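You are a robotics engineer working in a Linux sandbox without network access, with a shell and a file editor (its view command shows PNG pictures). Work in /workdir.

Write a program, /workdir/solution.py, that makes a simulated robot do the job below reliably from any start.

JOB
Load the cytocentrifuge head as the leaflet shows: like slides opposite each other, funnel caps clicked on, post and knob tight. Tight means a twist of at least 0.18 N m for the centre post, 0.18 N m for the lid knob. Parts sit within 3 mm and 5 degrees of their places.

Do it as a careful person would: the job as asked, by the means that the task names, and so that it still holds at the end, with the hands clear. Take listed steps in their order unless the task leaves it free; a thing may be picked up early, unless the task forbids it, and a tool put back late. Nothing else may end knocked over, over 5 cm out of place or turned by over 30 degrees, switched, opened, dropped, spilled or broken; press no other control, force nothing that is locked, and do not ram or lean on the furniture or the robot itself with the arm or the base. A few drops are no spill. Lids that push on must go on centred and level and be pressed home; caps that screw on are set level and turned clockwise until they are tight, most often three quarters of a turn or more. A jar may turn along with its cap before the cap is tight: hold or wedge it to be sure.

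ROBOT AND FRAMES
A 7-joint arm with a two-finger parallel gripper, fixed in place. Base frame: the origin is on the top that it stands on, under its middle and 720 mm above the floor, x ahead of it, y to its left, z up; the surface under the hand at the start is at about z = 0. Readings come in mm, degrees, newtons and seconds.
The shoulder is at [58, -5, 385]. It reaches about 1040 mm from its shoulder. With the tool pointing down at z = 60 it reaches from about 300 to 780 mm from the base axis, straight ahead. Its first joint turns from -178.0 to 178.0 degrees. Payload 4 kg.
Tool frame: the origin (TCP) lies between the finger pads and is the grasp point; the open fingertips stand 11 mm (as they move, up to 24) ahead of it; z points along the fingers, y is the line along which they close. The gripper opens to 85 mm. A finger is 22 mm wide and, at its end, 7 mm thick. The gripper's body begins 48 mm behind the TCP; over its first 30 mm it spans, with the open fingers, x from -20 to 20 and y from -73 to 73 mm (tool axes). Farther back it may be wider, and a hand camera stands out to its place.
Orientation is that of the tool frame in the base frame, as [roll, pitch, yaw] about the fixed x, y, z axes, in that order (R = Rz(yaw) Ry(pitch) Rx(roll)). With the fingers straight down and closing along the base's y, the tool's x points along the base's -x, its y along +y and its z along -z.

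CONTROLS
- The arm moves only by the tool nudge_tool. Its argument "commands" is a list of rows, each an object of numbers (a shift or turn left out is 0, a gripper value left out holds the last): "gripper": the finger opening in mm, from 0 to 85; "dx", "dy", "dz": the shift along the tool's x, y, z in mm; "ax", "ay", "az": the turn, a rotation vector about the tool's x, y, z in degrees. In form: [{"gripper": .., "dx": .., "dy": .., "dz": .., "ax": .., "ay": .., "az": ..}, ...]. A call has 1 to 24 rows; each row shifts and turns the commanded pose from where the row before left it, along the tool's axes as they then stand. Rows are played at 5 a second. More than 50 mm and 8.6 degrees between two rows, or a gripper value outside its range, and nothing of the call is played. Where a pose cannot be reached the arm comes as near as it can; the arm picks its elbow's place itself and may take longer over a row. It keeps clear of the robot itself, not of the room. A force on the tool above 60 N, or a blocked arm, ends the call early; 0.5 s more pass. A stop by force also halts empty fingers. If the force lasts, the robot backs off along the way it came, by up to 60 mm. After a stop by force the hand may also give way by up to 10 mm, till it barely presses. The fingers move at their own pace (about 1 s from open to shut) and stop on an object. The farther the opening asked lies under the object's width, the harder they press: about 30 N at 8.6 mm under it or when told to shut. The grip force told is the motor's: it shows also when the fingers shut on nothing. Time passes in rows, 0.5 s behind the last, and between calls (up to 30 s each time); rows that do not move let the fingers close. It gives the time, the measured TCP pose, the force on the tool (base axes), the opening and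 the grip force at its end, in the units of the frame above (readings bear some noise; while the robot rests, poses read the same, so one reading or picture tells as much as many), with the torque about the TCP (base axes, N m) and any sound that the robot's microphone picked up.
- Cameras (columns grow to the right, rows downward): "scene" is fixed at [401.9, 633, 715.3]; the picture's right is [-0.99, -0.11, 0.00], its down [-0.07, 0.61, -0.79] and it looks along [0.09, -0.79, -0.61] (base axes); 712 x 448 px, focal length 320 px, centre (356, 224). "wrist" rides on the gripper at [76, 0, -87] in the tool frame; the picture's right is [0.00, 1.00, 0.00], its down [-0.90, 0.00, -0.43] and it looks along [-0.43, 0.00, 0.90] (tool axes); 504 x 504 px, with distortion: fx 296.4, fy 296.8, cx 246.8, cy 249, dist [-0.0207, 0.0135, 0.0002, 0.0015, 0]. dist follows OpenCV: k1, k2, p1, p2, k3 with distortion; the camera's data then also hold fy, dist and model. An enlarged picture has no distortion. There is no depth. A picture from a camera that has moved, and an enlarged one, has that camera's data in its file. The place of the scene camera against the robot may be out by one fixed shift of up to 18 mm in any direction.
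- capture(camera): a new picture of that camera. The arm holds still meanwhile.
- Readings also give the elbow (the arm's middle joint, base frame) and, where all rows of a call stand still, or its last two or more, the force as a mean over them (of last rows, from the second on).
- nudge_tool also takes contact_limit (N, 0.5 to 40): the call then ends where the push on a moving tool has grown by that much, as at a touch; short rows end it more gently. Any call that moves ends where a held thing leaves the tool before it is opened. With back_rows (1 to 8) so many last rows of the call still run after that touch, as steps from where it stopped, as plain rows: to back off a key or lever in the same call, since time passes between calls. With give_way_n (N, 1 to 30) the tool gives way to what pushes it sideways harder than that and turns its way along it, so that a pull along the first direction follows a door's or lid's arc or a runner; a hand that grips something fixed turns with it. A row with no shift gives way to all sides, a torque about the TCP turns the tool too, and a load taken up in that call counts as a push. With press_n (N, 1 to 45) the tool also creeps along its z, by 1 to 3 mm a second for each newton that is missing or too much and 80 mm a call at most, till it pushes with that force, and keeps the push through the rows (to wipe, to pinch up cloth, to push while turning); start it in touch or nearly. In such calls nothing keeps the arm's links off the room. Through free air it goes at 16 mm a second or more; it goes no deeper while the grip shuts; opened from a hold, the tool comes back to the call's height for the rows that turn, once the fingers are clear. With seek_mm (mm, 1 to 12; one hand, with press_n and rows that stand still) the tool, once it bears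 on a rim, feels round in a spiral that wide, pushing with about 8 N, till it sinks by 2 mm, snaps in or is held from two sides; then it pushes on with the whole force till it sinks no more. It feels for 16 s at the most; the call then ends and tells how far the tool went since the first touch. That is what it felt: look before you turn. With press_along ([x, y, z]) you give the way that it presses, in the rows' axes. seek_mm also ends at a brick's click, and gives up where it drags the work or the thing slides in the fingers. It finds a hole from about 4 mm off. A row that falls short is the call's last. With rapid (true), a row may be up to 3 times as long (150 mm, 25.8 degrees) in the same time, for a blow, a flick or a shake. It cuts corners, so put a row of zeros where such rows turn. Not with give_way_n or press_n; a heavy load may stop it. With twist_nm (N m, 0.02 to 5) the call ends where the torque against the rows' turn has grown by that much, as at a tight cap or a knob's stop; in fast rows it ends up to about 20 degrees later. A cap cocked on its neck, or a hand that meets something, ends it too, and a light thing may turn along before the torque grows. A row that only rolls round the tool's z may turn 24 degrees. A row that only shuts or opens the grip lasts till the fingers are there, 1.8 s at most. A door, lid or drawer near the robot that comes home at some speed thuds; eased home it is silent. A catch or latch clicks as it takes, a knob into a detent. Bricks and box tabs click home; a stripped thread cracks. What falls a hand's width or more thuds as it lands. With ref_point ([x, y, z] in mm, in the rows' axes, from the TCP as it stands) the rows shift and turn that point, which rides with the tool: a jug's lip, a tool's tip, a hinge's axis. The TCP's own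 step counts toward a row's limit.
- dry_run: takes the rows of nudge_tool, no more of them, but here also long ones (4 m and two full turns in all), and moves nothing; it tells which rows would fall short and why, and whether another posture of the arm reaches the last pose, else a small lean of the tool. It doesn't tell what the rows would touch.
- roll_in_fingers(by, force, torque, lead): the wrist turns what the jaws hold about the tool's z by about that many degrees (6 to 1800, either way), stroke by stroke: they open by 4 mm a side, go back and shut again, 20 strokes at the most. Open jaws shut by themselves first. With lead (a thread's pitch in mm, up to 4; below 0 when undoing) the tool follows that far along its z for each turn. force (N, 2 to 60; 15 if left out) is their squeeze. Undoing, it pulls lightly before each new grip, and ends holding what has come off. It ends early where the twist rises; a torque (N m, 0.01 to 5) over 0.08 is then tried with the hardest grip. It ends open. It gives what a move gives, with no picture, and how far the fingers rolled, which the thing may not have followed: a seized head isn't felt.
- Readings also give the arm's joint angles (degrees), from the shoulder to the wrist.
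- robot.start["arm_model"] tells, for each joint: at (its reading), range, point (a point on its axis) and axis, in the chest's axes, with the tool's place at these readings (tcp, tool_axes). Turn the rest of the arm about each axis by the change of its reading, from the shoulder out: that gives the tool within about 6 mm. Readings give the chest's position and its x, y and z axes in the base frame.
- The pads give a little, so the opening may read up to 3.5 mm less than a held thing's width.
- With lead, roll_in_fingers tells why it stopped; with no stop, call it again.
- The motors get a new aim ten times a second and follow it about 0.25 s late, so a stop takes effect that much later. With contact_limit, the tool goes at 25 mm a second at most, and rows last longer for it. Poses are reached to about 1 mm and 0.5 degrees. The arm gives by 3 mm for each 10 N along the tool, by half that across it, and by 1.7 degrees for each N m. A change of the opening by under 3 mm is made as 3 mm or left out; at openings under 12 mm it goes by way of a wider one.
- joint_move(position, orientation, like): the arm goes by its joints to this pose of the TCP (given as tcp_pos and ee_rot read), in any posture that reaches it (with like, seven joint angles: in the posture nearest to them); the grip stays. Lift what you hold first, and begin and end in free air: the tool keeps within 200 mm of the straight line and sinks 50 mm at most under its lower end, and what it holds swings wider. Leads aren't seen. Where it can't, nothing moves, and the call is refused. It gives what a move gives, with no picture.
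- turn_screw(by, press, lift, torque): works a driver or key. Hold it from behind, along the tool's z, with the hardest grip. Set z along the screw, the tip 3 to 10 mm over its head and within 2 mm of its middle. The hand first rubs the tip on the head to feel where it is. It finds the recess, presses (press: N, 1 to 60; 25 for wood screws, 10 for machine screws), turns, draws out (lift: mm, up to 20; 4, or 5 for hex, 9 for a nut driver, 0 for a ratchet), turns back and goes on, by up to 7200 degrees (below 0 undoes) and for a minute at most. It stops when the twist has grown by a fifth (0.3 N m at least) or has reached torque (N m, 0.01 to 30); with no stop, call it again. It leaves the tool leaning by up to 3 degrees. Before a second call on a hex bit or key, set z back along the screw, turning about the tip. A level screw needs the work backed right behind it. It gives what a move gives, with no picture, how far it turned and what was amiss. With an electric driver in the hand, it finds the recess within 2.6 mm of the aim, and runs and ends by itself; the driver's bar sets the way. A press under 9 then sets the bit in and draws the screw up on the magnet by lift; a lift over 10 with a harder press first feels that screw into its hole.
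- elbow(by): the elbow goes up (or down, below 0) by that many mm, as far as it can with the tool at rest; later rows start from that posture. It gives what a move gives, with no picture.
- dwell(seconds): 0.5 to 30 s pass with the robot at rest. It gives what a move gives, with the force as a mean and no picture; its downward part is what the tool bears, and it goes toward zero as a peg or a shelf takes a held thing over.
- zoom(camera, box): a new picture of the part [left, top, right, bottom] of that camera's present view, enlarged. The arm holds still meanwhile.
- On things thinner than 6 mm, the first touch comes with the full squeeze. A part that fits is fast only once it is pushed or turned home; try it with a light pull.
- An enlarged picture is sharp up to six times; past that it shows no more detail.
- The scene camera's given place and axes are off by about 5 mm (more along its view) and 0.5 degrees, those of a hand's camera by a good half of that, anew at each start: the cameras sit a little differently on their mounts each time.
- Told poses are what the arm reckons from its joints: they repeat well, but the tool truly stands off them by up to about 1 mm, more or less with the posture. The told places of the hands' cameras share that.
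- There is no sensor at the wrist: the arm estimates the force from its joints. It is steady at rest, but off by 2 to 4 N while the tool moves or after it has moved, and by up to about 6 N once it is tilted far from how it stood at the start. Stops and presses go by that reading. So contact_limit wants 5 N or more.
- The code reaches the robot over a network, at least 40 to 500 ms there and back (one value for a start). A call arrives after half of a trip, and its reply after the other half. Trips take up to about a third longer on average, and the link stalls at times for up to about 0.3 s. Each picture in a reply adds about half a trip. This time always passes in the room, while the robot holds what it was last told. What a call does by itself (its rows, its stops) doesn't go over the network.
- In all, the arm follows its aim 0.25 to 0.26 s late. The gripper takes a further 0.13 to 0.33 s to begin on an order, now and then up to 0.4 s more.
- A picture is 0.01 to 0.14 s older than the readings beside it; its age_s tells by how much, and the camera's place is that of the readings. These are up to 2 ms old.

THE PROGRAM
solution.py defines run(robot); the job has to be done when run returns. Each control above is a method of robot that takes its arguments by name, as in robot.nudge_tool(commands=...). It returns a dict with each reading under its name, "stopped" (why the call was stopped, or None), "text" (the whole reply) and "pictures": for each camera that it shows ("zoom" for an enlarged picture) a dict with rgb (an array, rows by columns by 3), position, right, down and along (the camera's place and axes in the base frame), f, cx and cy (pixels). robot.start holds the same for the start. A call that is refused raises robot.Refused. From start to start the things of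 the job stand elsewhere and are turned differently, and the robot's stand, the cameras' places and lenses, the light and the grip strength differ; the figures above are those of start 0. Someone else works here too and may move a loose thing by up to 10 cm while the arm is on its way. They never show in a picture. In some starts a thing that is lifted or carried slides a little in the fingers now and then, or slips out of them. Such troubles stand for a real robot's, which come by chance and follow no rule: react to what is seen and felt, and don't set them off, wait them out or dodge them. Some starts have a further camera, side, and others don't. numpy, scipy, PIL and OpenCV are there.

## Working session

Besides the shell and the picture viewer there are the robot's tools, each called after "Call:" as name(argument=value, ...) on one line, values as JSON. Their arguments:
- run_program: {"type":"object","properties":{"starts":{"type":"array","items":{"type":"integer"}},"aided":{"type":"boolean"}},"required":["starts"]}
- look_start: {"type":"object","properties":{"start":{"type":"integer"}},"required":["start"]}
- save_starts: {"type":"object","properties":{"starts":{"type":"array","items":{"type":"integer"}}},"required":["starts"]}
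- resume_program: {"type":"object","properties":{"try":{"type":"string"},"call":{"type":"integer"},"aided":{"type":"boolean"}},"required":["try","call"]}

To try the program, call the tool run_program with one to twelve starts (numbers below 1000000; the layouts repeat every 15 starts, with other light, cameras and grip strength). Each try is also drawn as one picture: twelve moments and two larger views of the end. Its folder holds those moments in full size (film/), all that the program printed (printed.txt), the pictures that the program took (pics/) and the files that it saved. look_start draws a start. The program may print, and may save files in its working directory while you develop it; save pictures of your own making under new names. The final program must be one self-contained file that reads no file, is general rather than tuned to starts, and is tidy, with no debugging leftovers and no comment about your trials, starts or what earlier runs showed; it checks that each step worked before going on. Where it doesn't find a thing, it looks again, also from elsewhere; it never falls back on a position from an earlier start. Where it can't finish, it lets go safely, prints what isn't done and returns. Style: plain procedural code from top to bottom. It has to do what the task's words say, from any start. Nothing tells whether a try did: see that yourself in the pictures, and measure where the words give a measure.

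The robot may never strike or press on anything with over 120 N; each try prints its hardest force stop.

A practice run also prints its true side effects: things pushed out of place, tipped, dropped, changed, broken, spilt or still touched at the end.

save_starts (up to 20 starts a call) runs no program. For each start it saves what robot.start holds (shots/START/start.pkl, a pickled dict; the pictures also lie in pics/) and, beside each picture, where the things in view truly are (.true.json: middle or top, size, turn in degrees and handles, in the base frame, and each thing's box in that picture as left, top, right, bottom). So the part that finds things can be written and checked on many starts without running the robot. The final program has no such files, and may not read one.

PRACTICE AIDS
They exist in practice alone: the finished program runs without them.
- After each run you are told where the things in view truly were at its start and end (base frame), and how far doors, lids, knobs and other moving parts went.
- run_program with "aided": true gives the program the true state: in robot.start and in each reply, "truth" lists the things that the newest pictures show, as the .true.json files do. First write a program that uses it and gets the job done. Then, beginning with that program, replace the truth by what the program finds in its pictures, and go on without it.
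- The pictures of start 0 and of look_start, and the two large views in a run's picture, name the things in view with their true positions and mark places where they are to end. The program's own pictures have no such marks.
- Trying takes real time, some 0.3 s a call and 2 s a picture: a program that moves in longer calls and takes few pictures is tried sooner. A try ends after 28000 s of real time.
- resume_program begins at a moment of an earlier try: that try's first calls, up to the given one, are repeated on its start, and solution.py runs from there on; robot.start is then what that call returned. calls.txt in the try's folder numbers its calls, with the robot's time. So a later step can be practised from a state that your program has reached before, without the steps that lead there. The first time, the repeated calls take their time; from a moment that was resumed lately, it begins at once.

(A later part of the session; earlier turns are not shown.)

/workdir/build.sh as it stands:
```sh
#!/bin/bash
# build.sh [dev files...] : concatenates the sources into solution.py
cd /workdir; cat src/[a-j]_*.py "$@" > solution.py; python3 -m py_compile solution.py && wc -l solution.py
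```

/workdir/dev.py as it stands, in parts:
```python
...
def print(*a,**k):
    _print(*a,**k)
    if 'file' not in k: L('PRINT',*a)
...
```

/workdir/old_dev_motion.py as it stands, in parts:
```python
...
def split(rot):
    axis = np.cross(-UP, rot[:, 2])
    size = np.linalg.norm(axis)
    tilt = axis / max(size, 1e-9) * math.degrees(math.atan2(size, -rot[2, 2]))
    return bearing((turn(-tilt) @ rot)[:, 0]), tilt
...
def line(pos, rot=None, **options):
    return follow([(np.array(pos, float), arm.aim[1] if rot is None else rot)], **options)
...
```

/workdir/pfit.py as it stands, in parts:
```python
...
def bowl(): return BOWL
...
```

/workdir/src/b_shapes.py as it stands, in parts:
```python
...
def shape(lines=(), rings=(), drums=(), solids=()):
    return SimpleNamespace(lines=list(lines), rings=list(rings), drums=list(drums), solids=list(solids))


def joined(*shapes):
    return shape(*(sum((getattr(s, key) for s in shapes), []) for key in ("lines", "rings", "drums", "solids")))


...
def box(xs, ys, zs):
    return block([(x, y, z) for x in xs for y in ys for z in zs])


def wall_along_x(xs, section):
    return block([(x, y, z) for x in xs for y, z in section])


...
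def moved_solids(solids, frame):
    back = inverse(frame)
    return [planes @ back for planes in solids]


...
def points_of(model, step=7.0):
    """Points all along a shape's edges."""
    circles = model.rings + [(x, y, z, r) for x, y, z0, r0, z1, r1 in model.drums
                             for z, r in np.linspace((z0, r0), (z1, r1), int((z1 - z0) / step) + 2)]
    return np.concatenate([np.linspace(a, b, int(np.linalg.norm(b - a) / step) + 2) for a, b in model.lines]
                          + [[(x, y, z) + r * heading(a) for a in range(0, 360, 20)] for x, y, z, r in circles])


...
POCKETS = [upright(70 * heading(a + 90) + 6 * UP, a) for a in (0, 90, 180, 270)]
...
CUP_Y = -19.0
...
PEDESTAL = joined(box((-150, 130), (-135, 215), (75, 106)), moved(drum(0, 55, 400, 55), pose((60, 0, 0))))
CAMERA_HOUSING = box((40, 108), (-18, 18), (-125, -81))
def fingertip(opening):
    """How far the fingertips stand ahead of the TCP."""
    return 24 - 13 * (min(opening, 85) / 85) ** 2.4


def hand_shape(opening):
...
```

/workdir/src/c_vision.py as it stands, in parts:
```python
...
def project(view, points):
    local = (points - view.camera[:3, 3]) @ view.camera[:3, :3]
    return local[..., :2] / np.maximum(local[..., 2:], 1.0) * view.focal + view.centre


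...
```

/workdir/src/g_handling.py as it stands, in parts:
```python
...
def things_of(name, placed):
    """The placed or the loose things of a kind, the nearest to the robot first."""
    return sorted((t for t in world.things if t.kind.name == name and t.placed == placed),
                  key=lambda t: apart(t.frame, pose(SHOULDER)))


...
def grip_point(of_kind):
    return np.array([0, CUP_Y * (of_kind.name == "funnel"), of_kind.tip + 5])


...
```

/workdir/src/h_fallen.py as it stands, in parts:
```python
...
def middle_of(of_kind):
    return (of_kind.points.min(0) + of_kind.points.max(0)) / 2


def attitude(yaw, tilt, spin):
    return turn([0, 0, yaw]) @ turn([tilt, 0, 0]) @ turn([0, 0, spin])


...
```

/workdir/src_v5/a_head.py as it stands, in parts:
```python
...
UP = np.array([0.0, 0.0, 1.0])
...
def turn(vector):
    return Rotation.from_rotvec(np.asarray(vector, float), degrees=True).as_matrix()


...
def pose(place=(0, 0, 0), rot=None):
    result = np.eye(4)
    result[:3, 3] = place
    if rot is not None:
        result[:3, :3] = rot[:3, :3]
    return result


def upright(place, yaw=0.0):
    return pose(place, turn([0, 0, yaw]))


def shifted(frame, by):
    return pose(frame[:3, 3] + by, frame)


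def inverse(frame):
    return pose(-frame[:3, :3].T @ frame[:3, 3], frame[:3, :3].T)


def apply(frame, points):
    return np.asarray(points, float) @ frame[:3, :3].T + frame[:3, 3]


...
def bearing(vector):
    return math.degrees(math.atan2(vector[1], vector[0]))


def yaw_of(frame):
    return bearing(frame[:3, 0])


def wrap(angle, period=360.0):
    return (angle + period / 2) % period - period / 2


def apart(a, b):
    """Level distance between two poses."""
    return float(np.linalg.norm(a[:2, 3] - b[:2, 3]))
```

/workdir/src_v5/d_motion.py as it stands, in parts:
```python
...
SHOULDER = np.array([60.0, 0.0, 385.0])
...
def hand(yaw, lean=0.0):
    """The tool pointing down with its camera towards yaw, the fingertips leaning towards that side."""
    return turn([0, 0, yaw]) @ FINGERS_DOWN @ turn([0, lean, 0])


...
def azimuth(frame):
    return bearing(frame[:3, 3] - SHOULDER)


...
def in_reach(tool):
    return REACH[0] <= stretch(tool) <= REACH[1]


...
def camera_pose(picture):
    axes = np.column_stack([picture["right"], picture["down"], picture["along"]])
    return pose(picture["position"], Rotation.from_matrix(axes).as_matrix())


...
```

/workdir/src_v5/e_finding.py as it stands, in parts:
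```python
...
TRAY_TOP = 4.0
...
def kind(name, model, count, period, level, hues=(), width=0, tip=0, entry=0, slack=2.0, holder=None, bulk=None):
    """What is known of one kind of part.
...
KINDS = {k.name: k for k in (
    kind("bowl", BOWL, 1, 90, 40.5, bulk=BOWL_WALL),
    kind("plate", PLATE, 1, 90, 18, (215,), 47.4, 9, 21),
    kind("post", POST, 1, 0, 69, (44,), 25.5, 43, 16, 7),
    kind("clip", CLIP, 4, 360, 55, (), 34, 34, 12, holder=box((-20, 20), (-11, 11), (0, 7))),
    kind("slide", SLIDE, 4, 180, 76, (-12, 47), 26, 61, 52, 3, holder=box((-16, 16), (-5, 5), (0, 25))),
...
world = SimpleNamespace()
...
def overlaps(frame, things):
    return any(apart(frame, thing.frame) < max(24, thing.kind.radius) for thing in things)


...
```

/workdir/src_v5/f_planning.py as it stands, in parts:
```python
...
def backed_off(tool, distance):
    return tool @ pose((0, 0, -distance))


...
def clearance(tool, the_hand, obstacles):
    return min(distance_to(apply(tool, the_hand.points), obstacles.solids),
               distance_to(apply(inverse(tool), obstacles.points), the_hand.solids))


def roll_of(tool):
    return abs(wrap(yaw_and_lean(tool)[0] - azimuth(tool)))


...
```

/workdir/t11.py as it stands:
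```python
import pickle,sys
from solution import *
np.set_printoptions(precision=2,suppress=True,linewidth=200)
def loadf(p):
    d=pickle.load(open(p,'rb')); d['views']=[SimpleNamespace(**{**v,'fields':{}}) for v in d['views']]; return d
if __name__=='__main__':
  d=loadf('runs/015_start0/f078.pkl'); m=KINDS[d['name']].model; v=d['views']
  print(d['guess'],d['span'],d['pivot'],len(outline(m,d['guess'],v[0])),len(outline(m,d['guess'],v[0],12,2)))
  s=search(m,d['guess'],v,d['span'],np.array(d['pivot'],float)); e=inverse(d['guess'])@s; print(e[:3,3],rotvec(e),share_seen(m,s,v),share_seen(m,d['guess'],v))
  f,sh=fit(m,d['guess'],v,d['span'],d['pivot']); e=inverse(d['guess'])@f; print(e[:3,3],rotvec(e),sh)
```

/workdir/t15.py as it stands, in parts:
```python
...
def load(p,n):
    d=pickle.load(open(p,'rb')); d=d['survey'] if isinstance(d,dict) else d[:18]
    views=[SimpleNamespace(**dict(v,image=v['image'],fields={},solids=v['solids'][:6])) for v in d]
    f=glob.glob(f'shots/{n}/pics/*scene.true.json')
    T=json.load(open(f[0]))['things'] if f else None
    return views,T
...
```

```bash
cd /workdir && ls && cat t40.py t34.py t38.py edit.py; ps aux | head -20; free -m
```

```text
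__pycache__
build.sh
dev.py
devv.py
edit.py
exp1.py
exp2.py
exp3.py
exp4.py
exp5.py
exp6.py
fs.py
fs2.py
knobviews.pkl
lib0.py
lint.py
mont.py
o1.txt
o2.txt
old_dev_motion.py
pfit.py
pics
runs
shots
solution.py
src
src_v1
src_v2
src_v3
src_v4
src_v5
start0
t1.py
t10.py
t11.py
t12.py
t13.py
t14.py
t15.py
t16.py
t16b.py
t17.py
t18.py
t19.py
t2.py
t20.py
t21.py
t22.py
t23.py
t24.py
t25.py
t26.py
t27.py
t28.py
t29.py
t3.py
t30.py
t31.py
t32.py
t33.py
t34.py
t35.py
t36.py
t37.py
t38.py
t39.py
t4.py
t40.py
t5.py
t6.py
t7.py
t8.py
t9.py
tools.py
v
x1.py
x2.py
from t38 import *
def truths(r,n):
    out=[]
    for i in range(n+1):
        d=pickle.load(open(f'runs/032_start{r}/drop{i:02d}.pkl','rb')); out+= [(d['name'],np.array(x['centre'])) for x in d['mine']]
    return out
if __name__=='__main__':
 for p in sys.argv[1:]:
    r,n=p.split(':'); d=loadd(f'runs/032_start{r}/drop{int(n):02d}.pkl'); setworld(d); k=KINDS[d['name']]; views=d['views'][:3]
    c=d['last'][:3,3]*(1,1,0); T=[q for m,q in truths(r,int(n)) if m==k.name]
    if d['mine']:
        off=np.array(d['mine'][0]['centre'])*(1,1,0)-c
        if np.linalg.norm(off)>150: print(p,'out of view'); continue
        c=c+off*0.4
    g=resting_spots(k,c,110)
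    t0=time.time(); G=lying_guesses(k,views,g,(90,0,180)); t1=time.time()
    places=[]
    for s,f in G:
        m=apply(f,middle_of(k))
        if all(np.linalg.norm((m-q)[:2])>20 for _,q in places): places.append((s,m))
    print(p,k.name,len(g),'%.0fs'%(t1-t0),[x['centre'] for x in d['mine']],' | '.join('%.2f %s%s'%(s,m.round(),'*' if any(np.linalg.norm((m-q)[:2])<14 for q in T) else '') for s,m in places[:4]),flush=True)
from t11 import *
import glob
def loadd(p):
    d=pickle.load(open(p,'rb')); d['views']=[SimpleNamespace(**{**v,'fields':{}}) for v in d['views']]; return d
def bright(im): return np.ascontiguousarray(((im/max(1,np.percentile(im,99.5))).clip(0,1)**0.8*255).astype(np.uint8))
if __name__=='__main__':
  ims=[]
  for p in sorted(glob.glob(f'runs/{sys.argv[1]}/drop*.pkl'))[:12]:
    d=loadd(p); im=cv2.resize(bright(d['views'][0].image),(400,400),interpolation=cv2.INTER_AREA)
    cv2.putText(im,p[-6:-4]+' '+d['name'],(3,18),0,0.6,(255,255,0),2); ims.append(im)
  while len(ims)%4: ims.append(ims[0]*0)
  cv2.imwrite('v/a.png',np.vstack([np.hstack(ims[i:i+4]) for i in range(0,len(ims),4)])[:,:,::-1])
from t34 import *
import time
cv2.setNumThreads(1)
def setworld(d):
    world.things=[SimpleNamespace(kind=KINDS[n],frame=f,home=h,placed=p) for n,f,h,p in d['things']]; world.white=d['white']; world.bowl=world.things[0]
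def overlay(view,model,frame,label,size=330):
    im=bright(view.image); pc=outline(model,frame,view)
    if len(pc):
        n,off,w=find_edges(view,apply(frame,pc),3)
        for q,o,ww in zip(project(view,apply(frame,pc)),off,w):
            for s in q[1::3]: cv2.rectangle(im,tuple(s.round().astype(int)),tuple(s.round().astype(int)+1),(0,255,0) if ww>0 and abs(o)<1.6 else (255,0,0),-1)
    im=cv2.resize(im,(size,size),interpolation=cv2.INTER_AREA); cv2.putText(im,label,(3,16),0,0.5,(255,255,0),2); return im
def tilt(f): return math.degrees(math.acos(np.clip(f[2,2],-1,1)))
if __name__=='__main__':
  for p in sys.argv[1:]:
    r,n=p.split(':'); d=loadd(f'runs/032_start{r}/drop{int(n):02d}.pkl'); setworld(d); k=KINDS[d['name']]; views=d['views'][:3]
    c=d['last'][:3,3]*(1,1,0)
    g=np.array([(x,y,z) for x in range(-150,151,3) for y in range(-150,151,3) for z in (2,) if x*x+y*y<150**2])+c
    t0=time.time(); G=lying_guesses(k,[strange_edges(v) for v in views],g,(90,0,180)); t1=time.time()
    print(p,k.name,[(x['centre'],x['tilt']) for x in d['mine']],'%.0fs'%(t1-t0))
    for s,f in G[:5]:
        t=SimpleNamespace(kind=k,frame=f); f2,sh=measure(t,views,(5,5,5,20,20,25),pivot=middle_of(k))
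        print('   %.2f'%s,apply(f,middle_of(k)).round(),'->',apply(f2,middle_of(k)).round(),'tilt %.0f share %.2f'%(tilt(f2),sh))
    print('   fit %.0fs'%(time.time()-t1))
def sub(path,a,b):
    s=open(path).read(); assert s.count(a)==1,(path,a,s.count(a)); open(path,'w').write(s.replace(a,b))
USER       PID %CPU %MEM    VSZ   RSS TTY      STAT START   TIME COMMAND
root         1  0.5  0.3  66832 13952 ?        S<Ll Jan02   6:35 /process_api --firecracker-init --addr 0.0.0.0:2024 --max-ws-buffer-size 32768 --block-local-connections --log-vsock-port 5002 --control-vsock-port 5001 --listen-vsock-port 2024 --tcp-readiness-only --auth-required
root         2  0.0  0.0      0     0 ?        S    Jan02   0:00 [kthreadd]
root         3  0.0  0.0      0     0 ?        S    Jan02   0:00 [pool_workqueue_release]
root         4  0.0  0.0      0     0 ?        I<   Jan02   0:00 [kworker/R-rcu_gp]
root         5  0.0  0.0      0     0 ?        I<   Jan02   0:00 [kworker/R-sync_wq]
root         6  0.0  0.0      0     0 ?        I<   Jan02   0:00 [kworker/R-kvfree_rcu_reclaim]
root         7  0.0  0.0      0     0 ?        I<   Jan02   0:00 [kworker/R-slub_flushwq]
root         8  0.0  0.0      0     0 ?        I<   Jan02   0:00 [kworker/R-netns]
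root        10  0.0  0.0      0     0 ?        I<   Jan02   0:00 [kworker/0:0H-kblockd]
root        13  0.0  0.0      0     0 ?        I<   Jan02   0:00 [kworker/R-mm_percpu_wq]
root        14  0.0  0.0      0     0 ?        S    Jan02   0:00 [ksoftirqd/0]
root        15  0.0  0.0      0     0 ?        I    Jan02   0:07 [rcu_preempt]
root        16  0.0  0.0      0     0 ?        S    Jan02   0:00 [rcu_exp_par_gp_kthread_worker/0]
root        17  0.0  0.0      0     0 ?        S    Jan02   0:00 [rcu_exp_gp_kthread_worker]
root        18  0.0  0.0      0     0 ?        S    Jan02   0:00 [migration/0]
root        19  0.0  0.0      0     0 ?        I<   Jan02   0:00 [kworker/R-vmap_drain]
root        20  0.0  0.0      0     0 ?        I<   Jan02   0:00 [kworker/R-vmap_drain_helpers]
root        21  0.0  0.0      0     0 ?        S    Jan02   0:00 [cpuhp/0]
root        22  0.0  0.0      0     0 ?        S    Jan02   0:00 [cpuhp/1]
               total        used        free      shared  buff/cache   available
Mem:            3984         328        3703          13         153        3656
Swap:              0           0           0
```

```bash
cd /workdir && ls runs | tail -30; for d in runs/032_start*; do echo $d; cat $d/printed.txt | head -40; done
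```

```text
025_start31
025_start32
025_start33
025_start35
025_start37
025_start39
025_start41
025_start43
025_start44
026_start33
027_start33
028_start45
028_start46
028_start48
028_start49
028_start51
028_start52
028_start53
028_start55
028_start56
028_start57
030_start1
030_start10
030_start51
031_start1
031_start10
031_start51
032_start1
032_start10
032_start51
runs/032_start1
0 post [286. 143. 170.] []
1 clip [438. 265. 170.] [([373.0, 315.0, 16.0], 90)]
2 funnel [668. -49. 172.] [([863.0, -57.0, 17.0], 90)]
the fingers did not close on the cap
3 knob [578.   9. 164.] []
4 clip [545.  10. 164.] [([535.0, 29.0, 26.0], 90)]
5 funnel [656. -11. 173.] [([791.0, -26.0, 17.0], 78)]
6 cap [593. -32. 171.] []
7 clip [586. -11. 170.] [([587.0, 29.0, 40.0], 95)]
8 funnel [618. -37. 171.] [([715.0, 21.0, 10.0], 81)]
9 cap [584. -19. 170.] []
10 clip [532. 111. 170.] [([447.0, 277.0, 17.0], 93)]
11 funnel [581. -27. 171.] [([774.0, -74.0, 20.0], 90)]
12 cap [587.  -5. 166.] [([545.0, -84.0, 24.0], 180)]
runs/032_start10
0 post [487. -42. 171.] []
1 clip [489.  80. 169.] [([628.0, 34.0, 8.0], 90)]
2 funnel [490. -24. 165.] [([598.0, -43.0, 44.0], 65)]
3 cap [557. -29. 165.] []
the fingers did not close on the knob
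4 clip [408. 198. 170.] [([327.0, 316.0, 12.0], 90)]
5 funnel [605. -77. 172.] [([763.0, -129.0, 20.0], 90)]
6 cap [539. -70. 170.] []
7 clip [500.   6. 171.] [([546.0, 114.0, 8.0], 90)]
8 funnel [ 719. -140.  172.] [([852.0, -153.0, 16.0], 75)]
9 cap [597. -94. 171.] []
10 clip [478. -50. 165.] [([474.0, -40.0, 32.0], 91)]
11 funnel [ 724. -161.  172.] [([885.0, -242.0, 30.0], 70)]
12 cap [601. -84. 170.] [([696.0, -136.0, 10.0], 0)]
runs/032_start51
0 post [329. -14. 171.] []
1 clip [422. -41. 170.] [([498.0, 34.0, 8.0], 90)]
2 funnel [ 453. -136.  166.] [([528.0, -84.0, 40.0], 84)]
3 cap [ 519. -207.  171.] []
4 knob [266. 131. 170.] []
5 clip [439.  53. 170.] [([423.0, 148.0, 33.0], 0)]
6 funnel [ 665. -176.  173.] [([746.0, -207.0, 26.0], 108)]
7 cap [ 527. -190.  170.] []
8 clip [ 432. -109.  165.] [([470.0, -73.0, 35.0], 90)]
9 funnel [ 430. -147.  165.] [([497.0, -120.0, 31.0], 78)]
10 cap [432. -85. 164.] []
the clip is not where it was
11 funnel [ 653. -202.  172.] [([809.0, -224.0, 16.0], 81)]
12 cap [ 460. -137.  165.] [([500.0, -160.0, 31.0], 83)]
```

```bash
cd /workdir && cat t11.py | head -30; ls runs/0{25,28,32}_start*/state_found.pkl; ls shots | head -30; python3 - <<'E'
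import json,glob
f=sorted(glob.glob('shots/0/pics/*scene*.true.json')+glob.glob('shots/0/*scene*.true.json'))
print(f)
d=json.load(open(f[0]))
t=d['things'] if isinstance(d,dict) else d
for x in t: print({k:v for k,v in x.items() if k!='box'})
E
```

```text
import pickle,sys
from solution import *
np.set_printoptions(precision=2,suppress=True,linewidth=200)
def loadf(p):
    d=pickle.load(open(p,'rb')); d['views']=[SimpleNamespace(**{**v,'fields':{}}) for v in d['views']]; return d
if __name__=='__main__':
  d=loadf('runs/015_start0/f078.pkl'); m=KINDS[d['name']].model; v=d['views']
  print(d['guess'],d['span'],d['pivot'],len(outline(m,d['guess'],v[0])),len(outline(m,d['guess'],v[0],12,2)))
  s=search(m,d['guess'],v,d['span'],np.array(d['pivot'],float)); e=inverse(d['guess'])@s; print(e[:3,3],rotvec(e),share_seen(m,s,v),share_seen(m,d['guess'],v))
  f,sh=fit(m,d['guess'],v,d['span'],d['pivot']); e=inverse(d['guess'])@f; print(e[:3,3],rotvec(e),sh)
runs/025_start30/state_found.pkl
runs/025_start31/state_found.pkl
runs/025_start32/state_found.pkl
runs/025_start33/state_found.pkl
runs/025_start35/state_found.pkl
runs/025_start37/state_found.pkl
runs/025_start39/state_found.pkl
runs/025_start41/state_found.pkl
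runs/025_start43/state_found.pkl
runs/025_start44/state_found.pkl
runs/028_start45/state_found.pkl
runs/028_start46/state_found.pkl
runs/028_start48/state_found.pkl
runs/028_start49/state_found.pkl
runs/028_start52/state_found.pkl
runs/028_start53/state_found.pkl
runs/028_start55/state_found.pkl
runs/028_start56/state_found.pkl
runs/028_start57/state_found.pkl
runs/032_start1/state_found.pkl
runs/032_start10/state_found.pkl
runs/032_start51/state_found.pkl
0
1
10
1012
1016
1031
11
12
13
14
2
21
3
4
5
51
6
7
8
9
['shots/0/pics/000_scene.true.json']
{'name': 'rotor bowl', 'centre': [550.0, -19.0, 26.0], 'size': [201.0, 201.0, 52.0], 'yaw': 136.0, 'tilt': 0, 'foot_top_z': [0.0, 52.0]}
{'name': 'carrier plate', 'centre': [312.0, 75.0, 16.0], 'size': [172.0, 172.0, 24.0], 'yaw': 135.0, 'tilt': 0, 'foot_top_z': [4.0, 28.0]}
{'name': 'slide clip', 'centre': [489.0, 166.0, 33.0], 'size': [34.0, 16.0, 58.0], 'yaw': 135.0, 'tilt': 0, 'foot_top_z': [4.0, 62.0]}
{'name': 'cell slide', 'centre': [445.0, 123.0, 42.0], 'size': [26.0, 1.0, 76.0], 'yaw': 135.0, 'tilt': 1, 'foot_top_z': [4.0, 80.0]}
{'name': 'sample funnel', 'centre': [899.0, -206.0, 37.0], 'size': [26.0, 32.0, 66.0], 'yaw': 139.0, 'tilt': 0, 'foot_top_z': [4.0, 70.0]}
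{'name': 'slide clip', 'centre': [440.0, 216.0, 33.0], 'size': [34.0, 16.0, 58.0], 'yaw': 135.0, 'tilt': 0, 'foot_top_z': [4.0, 62.0]}
{'name': 'cell slide', 'centre': [347.0, 222.0, 42.0], 'size': [26.0, 1.0, 76.0], 'yaw': 135.0, 'tilt': 1, 'foot_top_z': [4.0, 80.0]}
{'name': 'sample funnel', 'centre': [846.0, -160.0, 37.0], 'size': [26.0, 32.0, 66.0], 'yaw': 139.0, 'tilt': 0, 'foot_top_z': [4.0, 70.0]}
{'name': 'slide clip', 'centre': [391.0, 266.0, 33.0], 'size': [34.0, 16.0, 58.0], 'yaw': 135.0, 'tilt': 0, 'foot_top_z': [4.0, 62.0]}
{'name': 'cell slide', 'centre': [396.0, 172.0, 42.0], 'size': [26.0, 1.0, 76.0], 'yaw': 135.0, 'tilt': 1, 'foot_top_z': [4.0, 80.0]}
{'name': 'sample funnel', 'centre': [793.0, -114.0, 37.0], 'size': [26.0, 32.0, 66.0], 'yaw': 139.0, 'tilt': 0, 'foot_top_z': [4.0, 70.0]}
{'name': 'slide clip', 'centre': [342.0, 315.0, 33.0], 'size': [34.0, 16.0, 58.0], 'yaw': 135.0, 'tilt': 0, 'foot_top_z': [4.0, 62.0]}
{'name': 'cell slide', 'centre': [298.0, 272.0, 42.0], 'size': [26.0, 1.0, 76.0], 'yaw': 135.0, 'tilt': 1, 'foot_top_z': [4.0, 80.0]}
{'name': 'sample funnel', 'centre': [740.0, -68.0, 37.0], 'size': [26.0, 32.0, 66.0], 'yaw': 139.0, 'tilt': 0, 'foot_top_z': [4.0, 70.0]}
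{'name': 'rotor lid', 'centre': [729.0, -302.0, 52.0], 'size': [191.0, 191.0, 95.0], 'yaw': 139.0, 'tilt': 0, 'foot_top_z': [4.0, 99.0]}
{'name': 'funnel cap', 'centre': [677.0, -125.0, 10.0], 'size': [28.0, 28.0, 12.0], 'yaw': 139.0, 'tilt': 0, 'foot_top_z': [4.0, 16.0]}
```

View /workdir/start0/pics/000_scene.png

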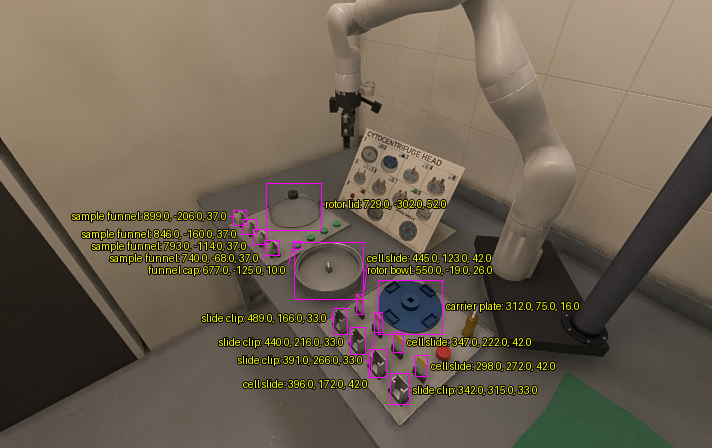

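```bash
cd /workdir && cat > t41.py <<'E'
from t11 import *
import glob,time
STATES={}
for p in sorted(glob.glob('runs/0[23][258]_start*/state_found.pkl')):
    n=int(p.split('start')[1].split('/')[0]); STATES[n%15]=p
def load(p):
    w,a,_=pickle.load(open(p,'rb')); vars(world).update(w); vars(arm).update(a)
    for t in world.things: t.kind=KINDS[t.kind]
if __name__=='__main__':
  for n,p in sorted(STATES.items()):
    load(p)
    pl=things_of('plate',False)[0]; lid=things_of('lid',False)[0]
    fs=things_of('funnel',False)
    print(n,'plate',pl.frame[:2,3].round(),'bowl',world.bowl.frame[:2,3].round(),'lid',lid.frame[:2,3].round(),'funnels',[(round(apart(f.frame,pose(SHOULDER))),round(wrap(yaw_of(f.frame)+90-azimuth(f.frame)))) for f in fs],
      'post',[t.frame[:2,3].round() for t in things_of('post',False)])
E
python3 t41.py
```

```text
0 plate [312.  75.] bowl [551. -19.] lid [ 729. -302.] funnels [(676, -124), (735, -121), (796, -117), (859, -114)] post [array([171., 146.])]
1 plate [357. 124.] bowl [556.  -9.] lid [ 754. -272.] funnels [(724, -134), (776, -130), (831, -127), (888, -124)] post [array([215., 192.])]
2 plate [313.  87.] bowl [508. -94.] lid [ 721. -306.] funnels [(695, -131), (749, -128), (806, -124), (865, -121)] post [array([177., 167.])]
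3 plate [353. 131.] bowl [581.  14.] lid [ 765. -251.] funnels [(714, -130), (769, -127), (826, -124), (885, -121)] post [array([216., 210.])]
4 plate [580. 177.] bowl [ 506. -109.] lid [ 205. -234.] funnels [(439, 178), (442, -173), (447, 169), (456, -164)] post [array([651., 319.])]
5 plate [325.  85.] bowl [523. -43.] lid [ 723. -297.] funnels [(669, -125), (728, -122), (789, -117), (851, -114)] post [array([185., 161.])]
6 plate [281.  56.] bowl [ 450. -107.] lid [ 694. -364.] funnels [(693, -129), (746, -130), (806, -123), (865, -120)] post [array([142., 131.])]
7 plate [357.  61.] bowl [559. -78.] lid [ 757. -344.] funnels [(715, -123), (775, -119), (837, -116), (899, -113)] post [array([221., 142.])]
8 plate [324.  93.] bowl [548. -17.] lid [ 731. -306.] funnels [(691, -127), (747, -126), (806, -122), (867, -119)] post [array([181., 160.])]
9 plate [298.  55.] bowl [500. -73.] lid [ 692. -348.] funnels [(652, -123), (713, -120), (775, -117), (839, -114)] post [array([154., 119.])]
10 plate [318. 100.] bowl [517. -56.] lid [ 738. -318.] funnels [(699, -126), (756, -126), (816, -122), (877, -120)] post [array([180., 176.])]
11 plate [361. 117.] bowl [559.  -7.] lid [ 794. -290.] funnels [(726, -122), (786, -120), (847, -117), (910, -115)] post [array([217., 180.])]
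12 plate [303.  93.] bowl [524. -41.] lid [ 716. -313.] funnels [(703, -134), (756, -130), (811, -127), (868, -124)] post [array([170., 178.])]
13 plate [303.  85.] bowl [528. -29.] lid [ 722. -314.] funnels [(703, -131), (757, -128), (813, -125), (871, -122)] post []
14 plate [317.  92.] bowl [524. -51.] lid [ 728. -310.] funnels [(697, -129), (752, -128), (810, -124), (870, -121)] post [array([178., 168.])]
```

```bash
cd /workdir && cat > t42.py <<'E'
from t41 import *
import json
LEAFLET = wall_along_x((-200, 200), [(140, 0), (210, 280), (300, 280), (300, 0)])
ims=[]
for n in (0,1,2,4,6,7,9,10,11):
    load(STATES[n])
    pl=things_of('plate',False)[0].home; lid=things_of('lid',False)[0].home; clip=things_of('clip',False)[0].home
    f=upright((pl[:3,3]+lid[:3,3])/2*(1,1,0),bearing(lid[:3,3]-pl[:3,3]))
    if apply(inverse(f),clip[:3,3])[1]>0: f=f@upright((0,0,0),180)
    print(n,apply(inverse(f),world.bowl.frame[:3,3]).round(),apply(inverse(f),SHOULDER).round())
    s=pickle.load(open(f'shots/{n}/start.pkl','rb'))['pictures']['scene']
    v=SimpleNamespace(camera=camera_pose(s),focal=s['f'],centre=np.array([s['cx'],s['cy']]))
    im=cv2.resize(np.array(s['rgb'],np.uint8),None,fx=2,fy=2)
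    for l in LEAFLET.lines:
        q=(project(v,apply(f,l))*2).round().astype(int); cv2.line(im,tuple(q[0]),tuple(q[1]),(0,255,0),1)
    c=(project(v,apply(f,(0,200,120)))*2).astype(int); x,y=np.clip(c[0]-230,0,im.shape[1]-460),np.clip(c[1]-200,0,im.shape[0]-400)
    ims.append(im[y:y+400,x:x+460])
cv2.imwrite('v/a.png',np.vstack([np.hstack(ims[i:i+3]) for i in range(0,9,3)])[:,:,::-1])
E
python3 t42.py
```

```text
0 [ 41. -90.   0.] [418. 225. 385.]
1 [ 45. -46.   0.] [403. 298. 385.]
2 [17. -6. -0.] [405. 237. 385.]
4 [  18. -138.    0.] [-203.  265.  385.]
6 [59. -6. -0.] [408. 199. 385.]
7 [ 44. -46.  -0.] [450. 254. 385.]
9 [ 48. -56.   0.] [408. 208. 385.]
10 [ 44. -30.  -0.] [409. 252. 385.]
11 [ 68. -44.  -0.] [436. 292. 385.]
```

View /workdir/v/a.png

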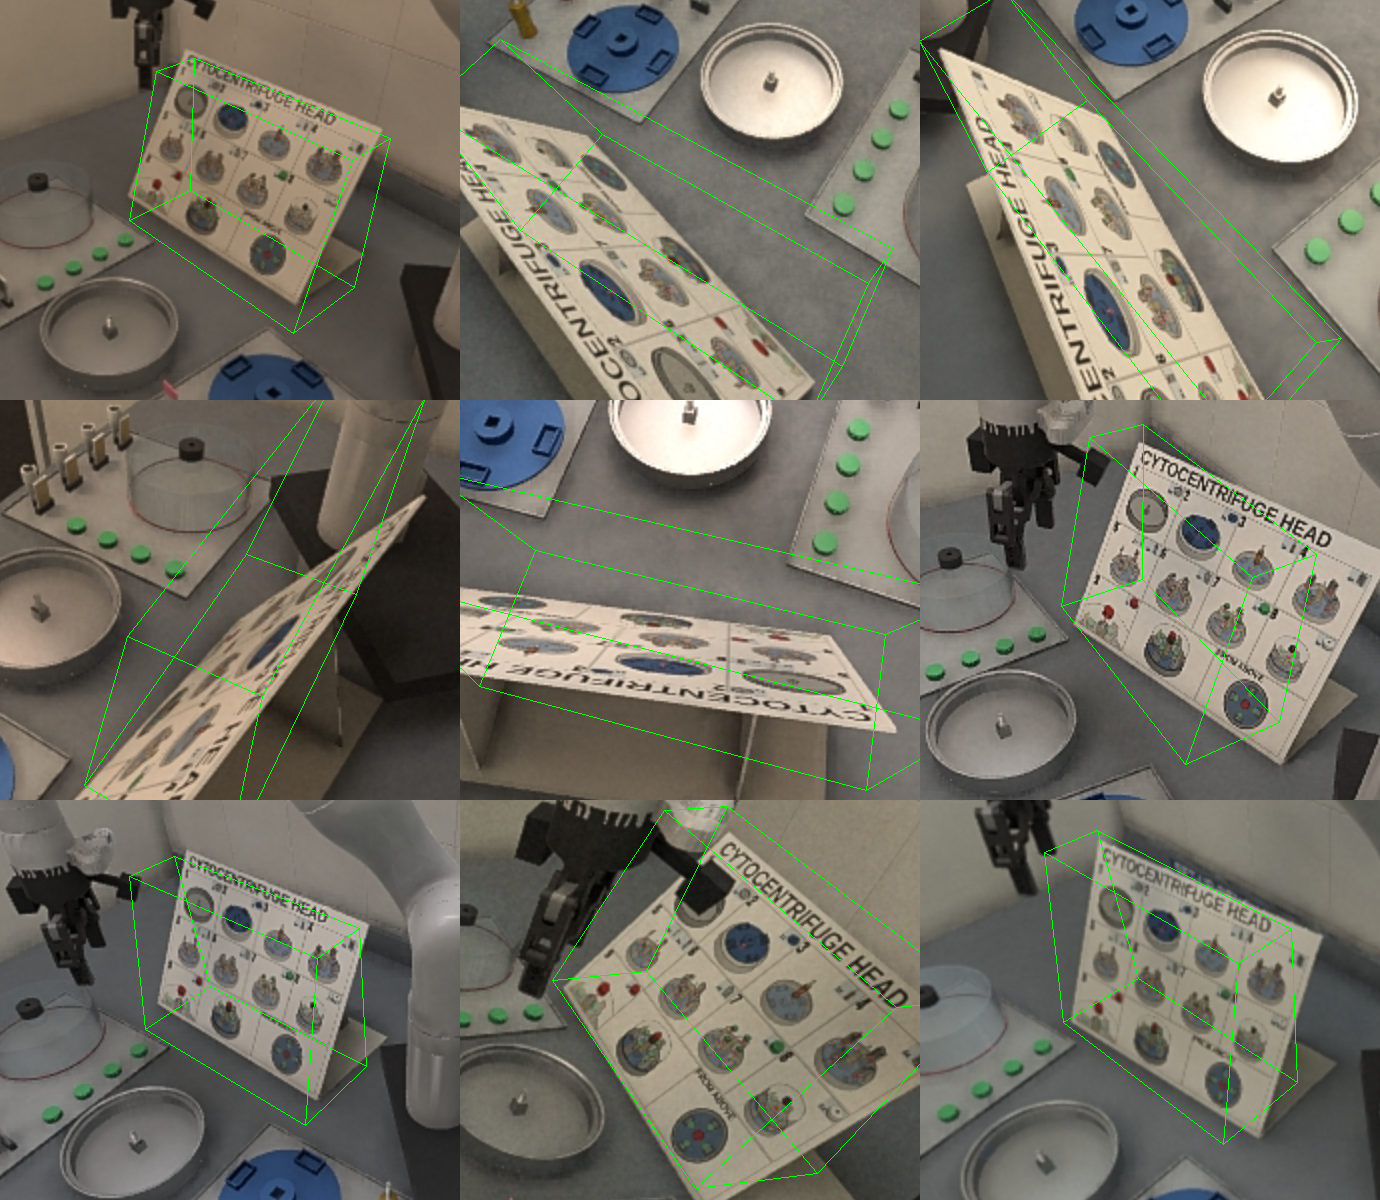

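```bash
cd /workdir && cat > draft_right.py <<'E'


# ---------------------------------------------------------------- standing a fallen part up again
# The hand can lean about 45 degrees either way, so one grasp turns a part by a right angle. Where that is
# not enough, the part is laid down in between on the tray, where the plate stood.

ALONG_X, ALONG_Y, ALONG_Z = turn([0, 0, 90]), np.eye(3), turn([90, 0, 0])
PINCHES = {"clip": (((0, 0, 29), ALONG_X, 34), ((0, 0, 29), ALONG_Y, 16)),
           "funnel": (((0, CUP_Y, 57), ALONG_X, 22), ((0, -14, 50), ALONG_Y, 32), ((0, CUP_Y, 40), ALONG_Z, 51.5)),
           "slide": (((0, 0, 60), ALONG_X, 26),), "cap": (((0, 0, 7), ALONG_Y, 28),)}


def pinches(of_kind):
    """The ways to hold a part from any side: the tool's pose in the part's frame, and the width between the jaws."""
    k, found = of_kind, []
    itself = SimpleNamespace(points=k.points, solids=k.model.solids)
    for point, jaws, width in PINCHES.get(k.name, [(grip_point(k), ALONG_Y, k.width)]):
        narrow, wide = hand_at(width + 5), hand_at(width + 12)
        for spin, aside, depth in itertools.product(range(0, 360, 15), (-5, 0, 5), (3, 6, 9)):
            tool = pose(point, jaws @ turn([0, spin, 0])) @ pose((aside, 0, depth - fingertip(width)))
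            found += [SimpleNamespace(tool=turned, width=width, hand=wide, flaw=abs(aside) - 2 * depth)
                      for turned in (tool, tool @ upright((0, 0, 0), 180)) if clearance(turned, narrow, itself) > 1.2]
    return found


def usable(all_pinches, thing, frame, scenery):
    """What counts against each pinch that the hand can take on a thing at a pose, by the pinch's number."""
    obstacles = obstacles_near(frame, thing, scenery)
    floor = min(apply(frame, thing.kind.points)[:, 2].min(), TRAY_TOP)
    costs = {}
    for number, pinch in enumerate(all_pinches):
        tool = frame @ pinch.tool
        if tool[2, 2] < -0.45 and all(in_reach(t) for t in (tool, backed_off(tool, 30), shifted(tool, 35 * UP))):
            margin = np.clip(-pinch.hand.points[:, 2] / 6, 1.5, 8)
            if ((apply(tool, pinch.hand.points)[:, 2] - margin).min() > floor
                    and all(clearance(backed_off(tool, back), pinch.hand, obstacles) > 2.5 for back in (0, 25, 55))):
                costs[number] = pinch.flaw + 40 * tool[2, 2] + roll_of(tool) / 20 + 30 * (roll_of(tool) > 140)
    return costs


def scenery():
    """The holders on the trays, and the room behind the trays where the leaflet stands."""
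    plate, lid, clip = (next(t.home for t in world.things if t.kind.name == name) for name in ("plate", "lid", "clip"))
    row = upright((plate + lid)[:3, 3] * (0.5, 0.5, 0), bearing((lid - plate)[:3, 3]))
    row = row @ upright((0, 0, 0), 180 * (apply(inverse(row), clip[:3, 3])[1] > 0))
    return [(LEAFLET, row)] + [(t.kind.holder, t.home) for t in world.things if t.kind.holder]


def on_tray(of_kind, rot):
    """The pose of a part that rests in some attitude where the plate stood."""
    spot = next(t.home for t in world.things if t.kind.name == "plate")
    place = spot[:3, 3] - rot @ middle_of(of_kind)
    return pose((*place[:2], TRAY_TOP - (of_kind.points @ rot.T)[:, 2].min()), rot)


def next_regrasp(thing):
    """The first step on the shortest way to stand a thing up: its pose, the pinch, and where to put it."""
    k, around, all_pinches = thing.kind, scenery(), pinches(thing.kind)
    yaws = range(0, 360, 30)
    if k.name in ("funnel", "slide"):
        loose = [t for t in things_of(k.name, False) if t is not thing]
        goals = [t.home for t in world.things if t.kind is k and not overlaps(t.home, loose)]
    else:
        goals = [on_tray(k, attitude(yaw, 0, 0)) for yaw in yaws]
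    spins = {"clip": (0, 90, 180, 270), "funnel": (90, 180, 270)}.get(k.name, (90, 270))
    rests = [on_tray(k, attitude(yaw, 90, spin)) for yaw in yaws for spin in spins]
    starts = [thing.frame] if k.period else [thing.frame @ upright((0, 0, 0), spin) for spin in range(0, 360, 15)]
    starts, goals, rests = ([(frame, usable(all_pinches, thing, frame, around)) for frame in frames]
                            for frames in (starts, goals, rests))
    for level in range(4):
        steps = [(costs[n] + others[n], frame, all_pinches[n], goal)
                 for frame, costs in starts for goal, others in goals for n in costs.keys() & others.keys()]
        if steps:
            return min(steps, key=lambda step: step[0])[1:] + (level,)
        goals = [(frame, costs) for frame, costs in rests if any(costs.keys() & others.keys() for _, others in goals)]
    return None


LEAFLET = wall_along_x((-250, 250), [(140, 0), (215, 300), (320, 300), (320, 0)])
def obstacles_near(frame, but, scenery=()):
    """Edge points and solids of all that the hand could meet near a pose."""
    shapes = [(t.kind.bulk, t.frame) for t in world.things if t is not but] + list(scenery)
    shapes = [(model, at) for model, at in shapes if apart(at, frame) < 240 or model is LEAFLET] + [(PEDESTAL, np.eye(4))]
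    return SimpleNamespace(points=np.concatenate([apply(at, points_of(model)) for model, at in shapes]),
                           solids=[planes for model, at in shapes for planes in moved_solids(model.solids, at)])
def hand_at(opening):
    model = joined(hand_shape(opening), CAMERA_HOUSING, box((-48,48),(-48,48),(-360,-150)))
    return SimpleNamespace(points=points_of(model), solids=model.solids)
E
./build.sh draft_right.py
cat > t43.py <<'E'
from t41 import *
def tilt(f): return math.degrees(math.acos(np.clip(f[2,2],-1,1)))
def stage(name):
    order=['plate','post','clip','slide','funnel','cap','lid','knob']
    for t in world.things:
        if t.kind.name in order[:order.index(name)]:
            t.placed=True; k=t.kind.name; B=world.bowl.frame; i=[o for o in world.things if o.kind is t.kind]; i=[j for j,o in enumerate(i) if o is t][0]
            P=B@pose((0,0,12)); C=P@POCKETS[i]
            t.frame={'plate':P,'post':P@pose((0,0,24.5)),'clip':C,'slide':C@pose((0,4.2,6)),'funnel':C@pose((0,-2,6)),'cap':C@pose((0,-21,63.5)),'lid':B@pose((0,0,32))}[k]
def desc(f): return 'tilt%.0f up%s yaw%.0f'%(tilt(f),f[2,:3].round(1),bearing(f[:3,2]) if 20<tilt(f)<160 else yaw_of(f))
if __name__=='__main__':
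  for a in sys.argv[1:]:
    n,name,ti,sp=a.split(':'); load(STATES[int(n)]); stage(name); t=things_of(name,False)[-1]; k=t.kind
    t.frame=on_tray(k,attitude(40,int(ti),int(sp))); print(a,len(pinches(k)))
    for i in range(5):
        t0=time.time(); r=next_regrasp(t)
        if not r: print('   none %.0fs'%(time.time()-t0)); break
        f,p,g,lv=r
        print('  ',desc(f),'w',p.width,'flaw',p.flaw,'lean %.0f/%.0f'%(180-tilt(f@p.tool),180-tilt(g@p.tool)),'roll %.0f/%.0f'%(roll_of(f@p.tool),roll_of(g@p.tool)),'->',desc(g),g[:3,3].round(),'level',lv,'%.0fs'%(time.time()-t0),flush=True)
        t.frame=g
        if lv==0: break
E
python3 t43.py 0:cap:90:90 0:cap:180:0 0:knob:90:90 0:knob:180:0 0:post:90:90 > o1.txt 2>&1 &
timeout 550 python3 t43.py 0:clip:90:0 0:clip:90:90 0:funnel:90:180 0:funnel:90:90; wait; cat o1.txt
```

```text
1592 solution.py
0:clip:90:0 864
   tilt90 up[0. 1. 0.] yaw-50 w 34 flaw -1 lean 45/45 roll 115/16 -> tilt0 up[0. 0. 1.] yaw-90 [312.  75.   4.] level 0 94s
0:clip:90:90 864
   tilt90 up[1. 0. 0.] yaw-50 w 16 flaw -18 lean 45/45 roll 115/16 -> tilt0 up[0. 0. 1.] yaw0 [312.  75.   4.] level 0 87s
0:funnel:90:180 876
   tilt90 up[ 0. -1.  0.] yaw-50 w 22 flaw -18 lean 0/0 roll 62/12 -> tilt90 up[ 0. -1.  0.] yaw30 [284.  59.   6.] level 2 80s
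   tilt90 up[ 0. -1.  0.] yaw30 w 51.5 flaw -18 lean 60/30 roll 105/14 -> tilt90 up[1. 0. 0.] yaw-60 [284.  97.  17.] level 1 82s
   tilt90 up[1. 0. 0.] yaw-60 w 32 flaw -7 lean 45/45 roll 71/25 -> tilt0 up[0. 0. 1.] yaw142 [ 891. -217.    4.] level 0 75s
0:funnel:90:90 876
   tilt90 up[1. 0. 0.] yaw-50 w 32 flaw -7 lean 45/45 roll 62/25 -> tilt0 up[0. 0. 1.] yaw142 [ 891. -217.    4.] level 0 76s
0:cap:90:90 432
   none 37s
0:cap:180:0 432
   none 37s
0:knob:90:90 432
   tilt90 up[-1. -0.  0.] yaw-50 w 34 flaw -12 lean 45/45 roll 64/79 -> tilt0 up[0. 0. 1.] yaw-60 [312.  75.   4.] level 0 50s
0:knob:180:0 432
   tilt180 up[ 0.  0. -1.] yaw10 w 34 flaw -6 lean 30/60 roll 6/80 -> tilt90 up[1. 0. 0.] yaw-60 [307.  84.  21.] level 1 55s
   tilt90 up[-1. -0.  0.] yaw-60 w 34 flaw -12 lean 45/45 roll 74/79 -> tilt0 up[0. 0. 1.] yaw-60 [312.  75.   4.] level 0 49s
0:post:90:90 432
   tilt90 up[1. 0. 0.] yaw-50 w 25.5 flaw -18 lean 30/60 roll 66/79 -> tilt0 up[0. 0. 1.] yaw120 [312.  75.   4.] level 0 62s
```

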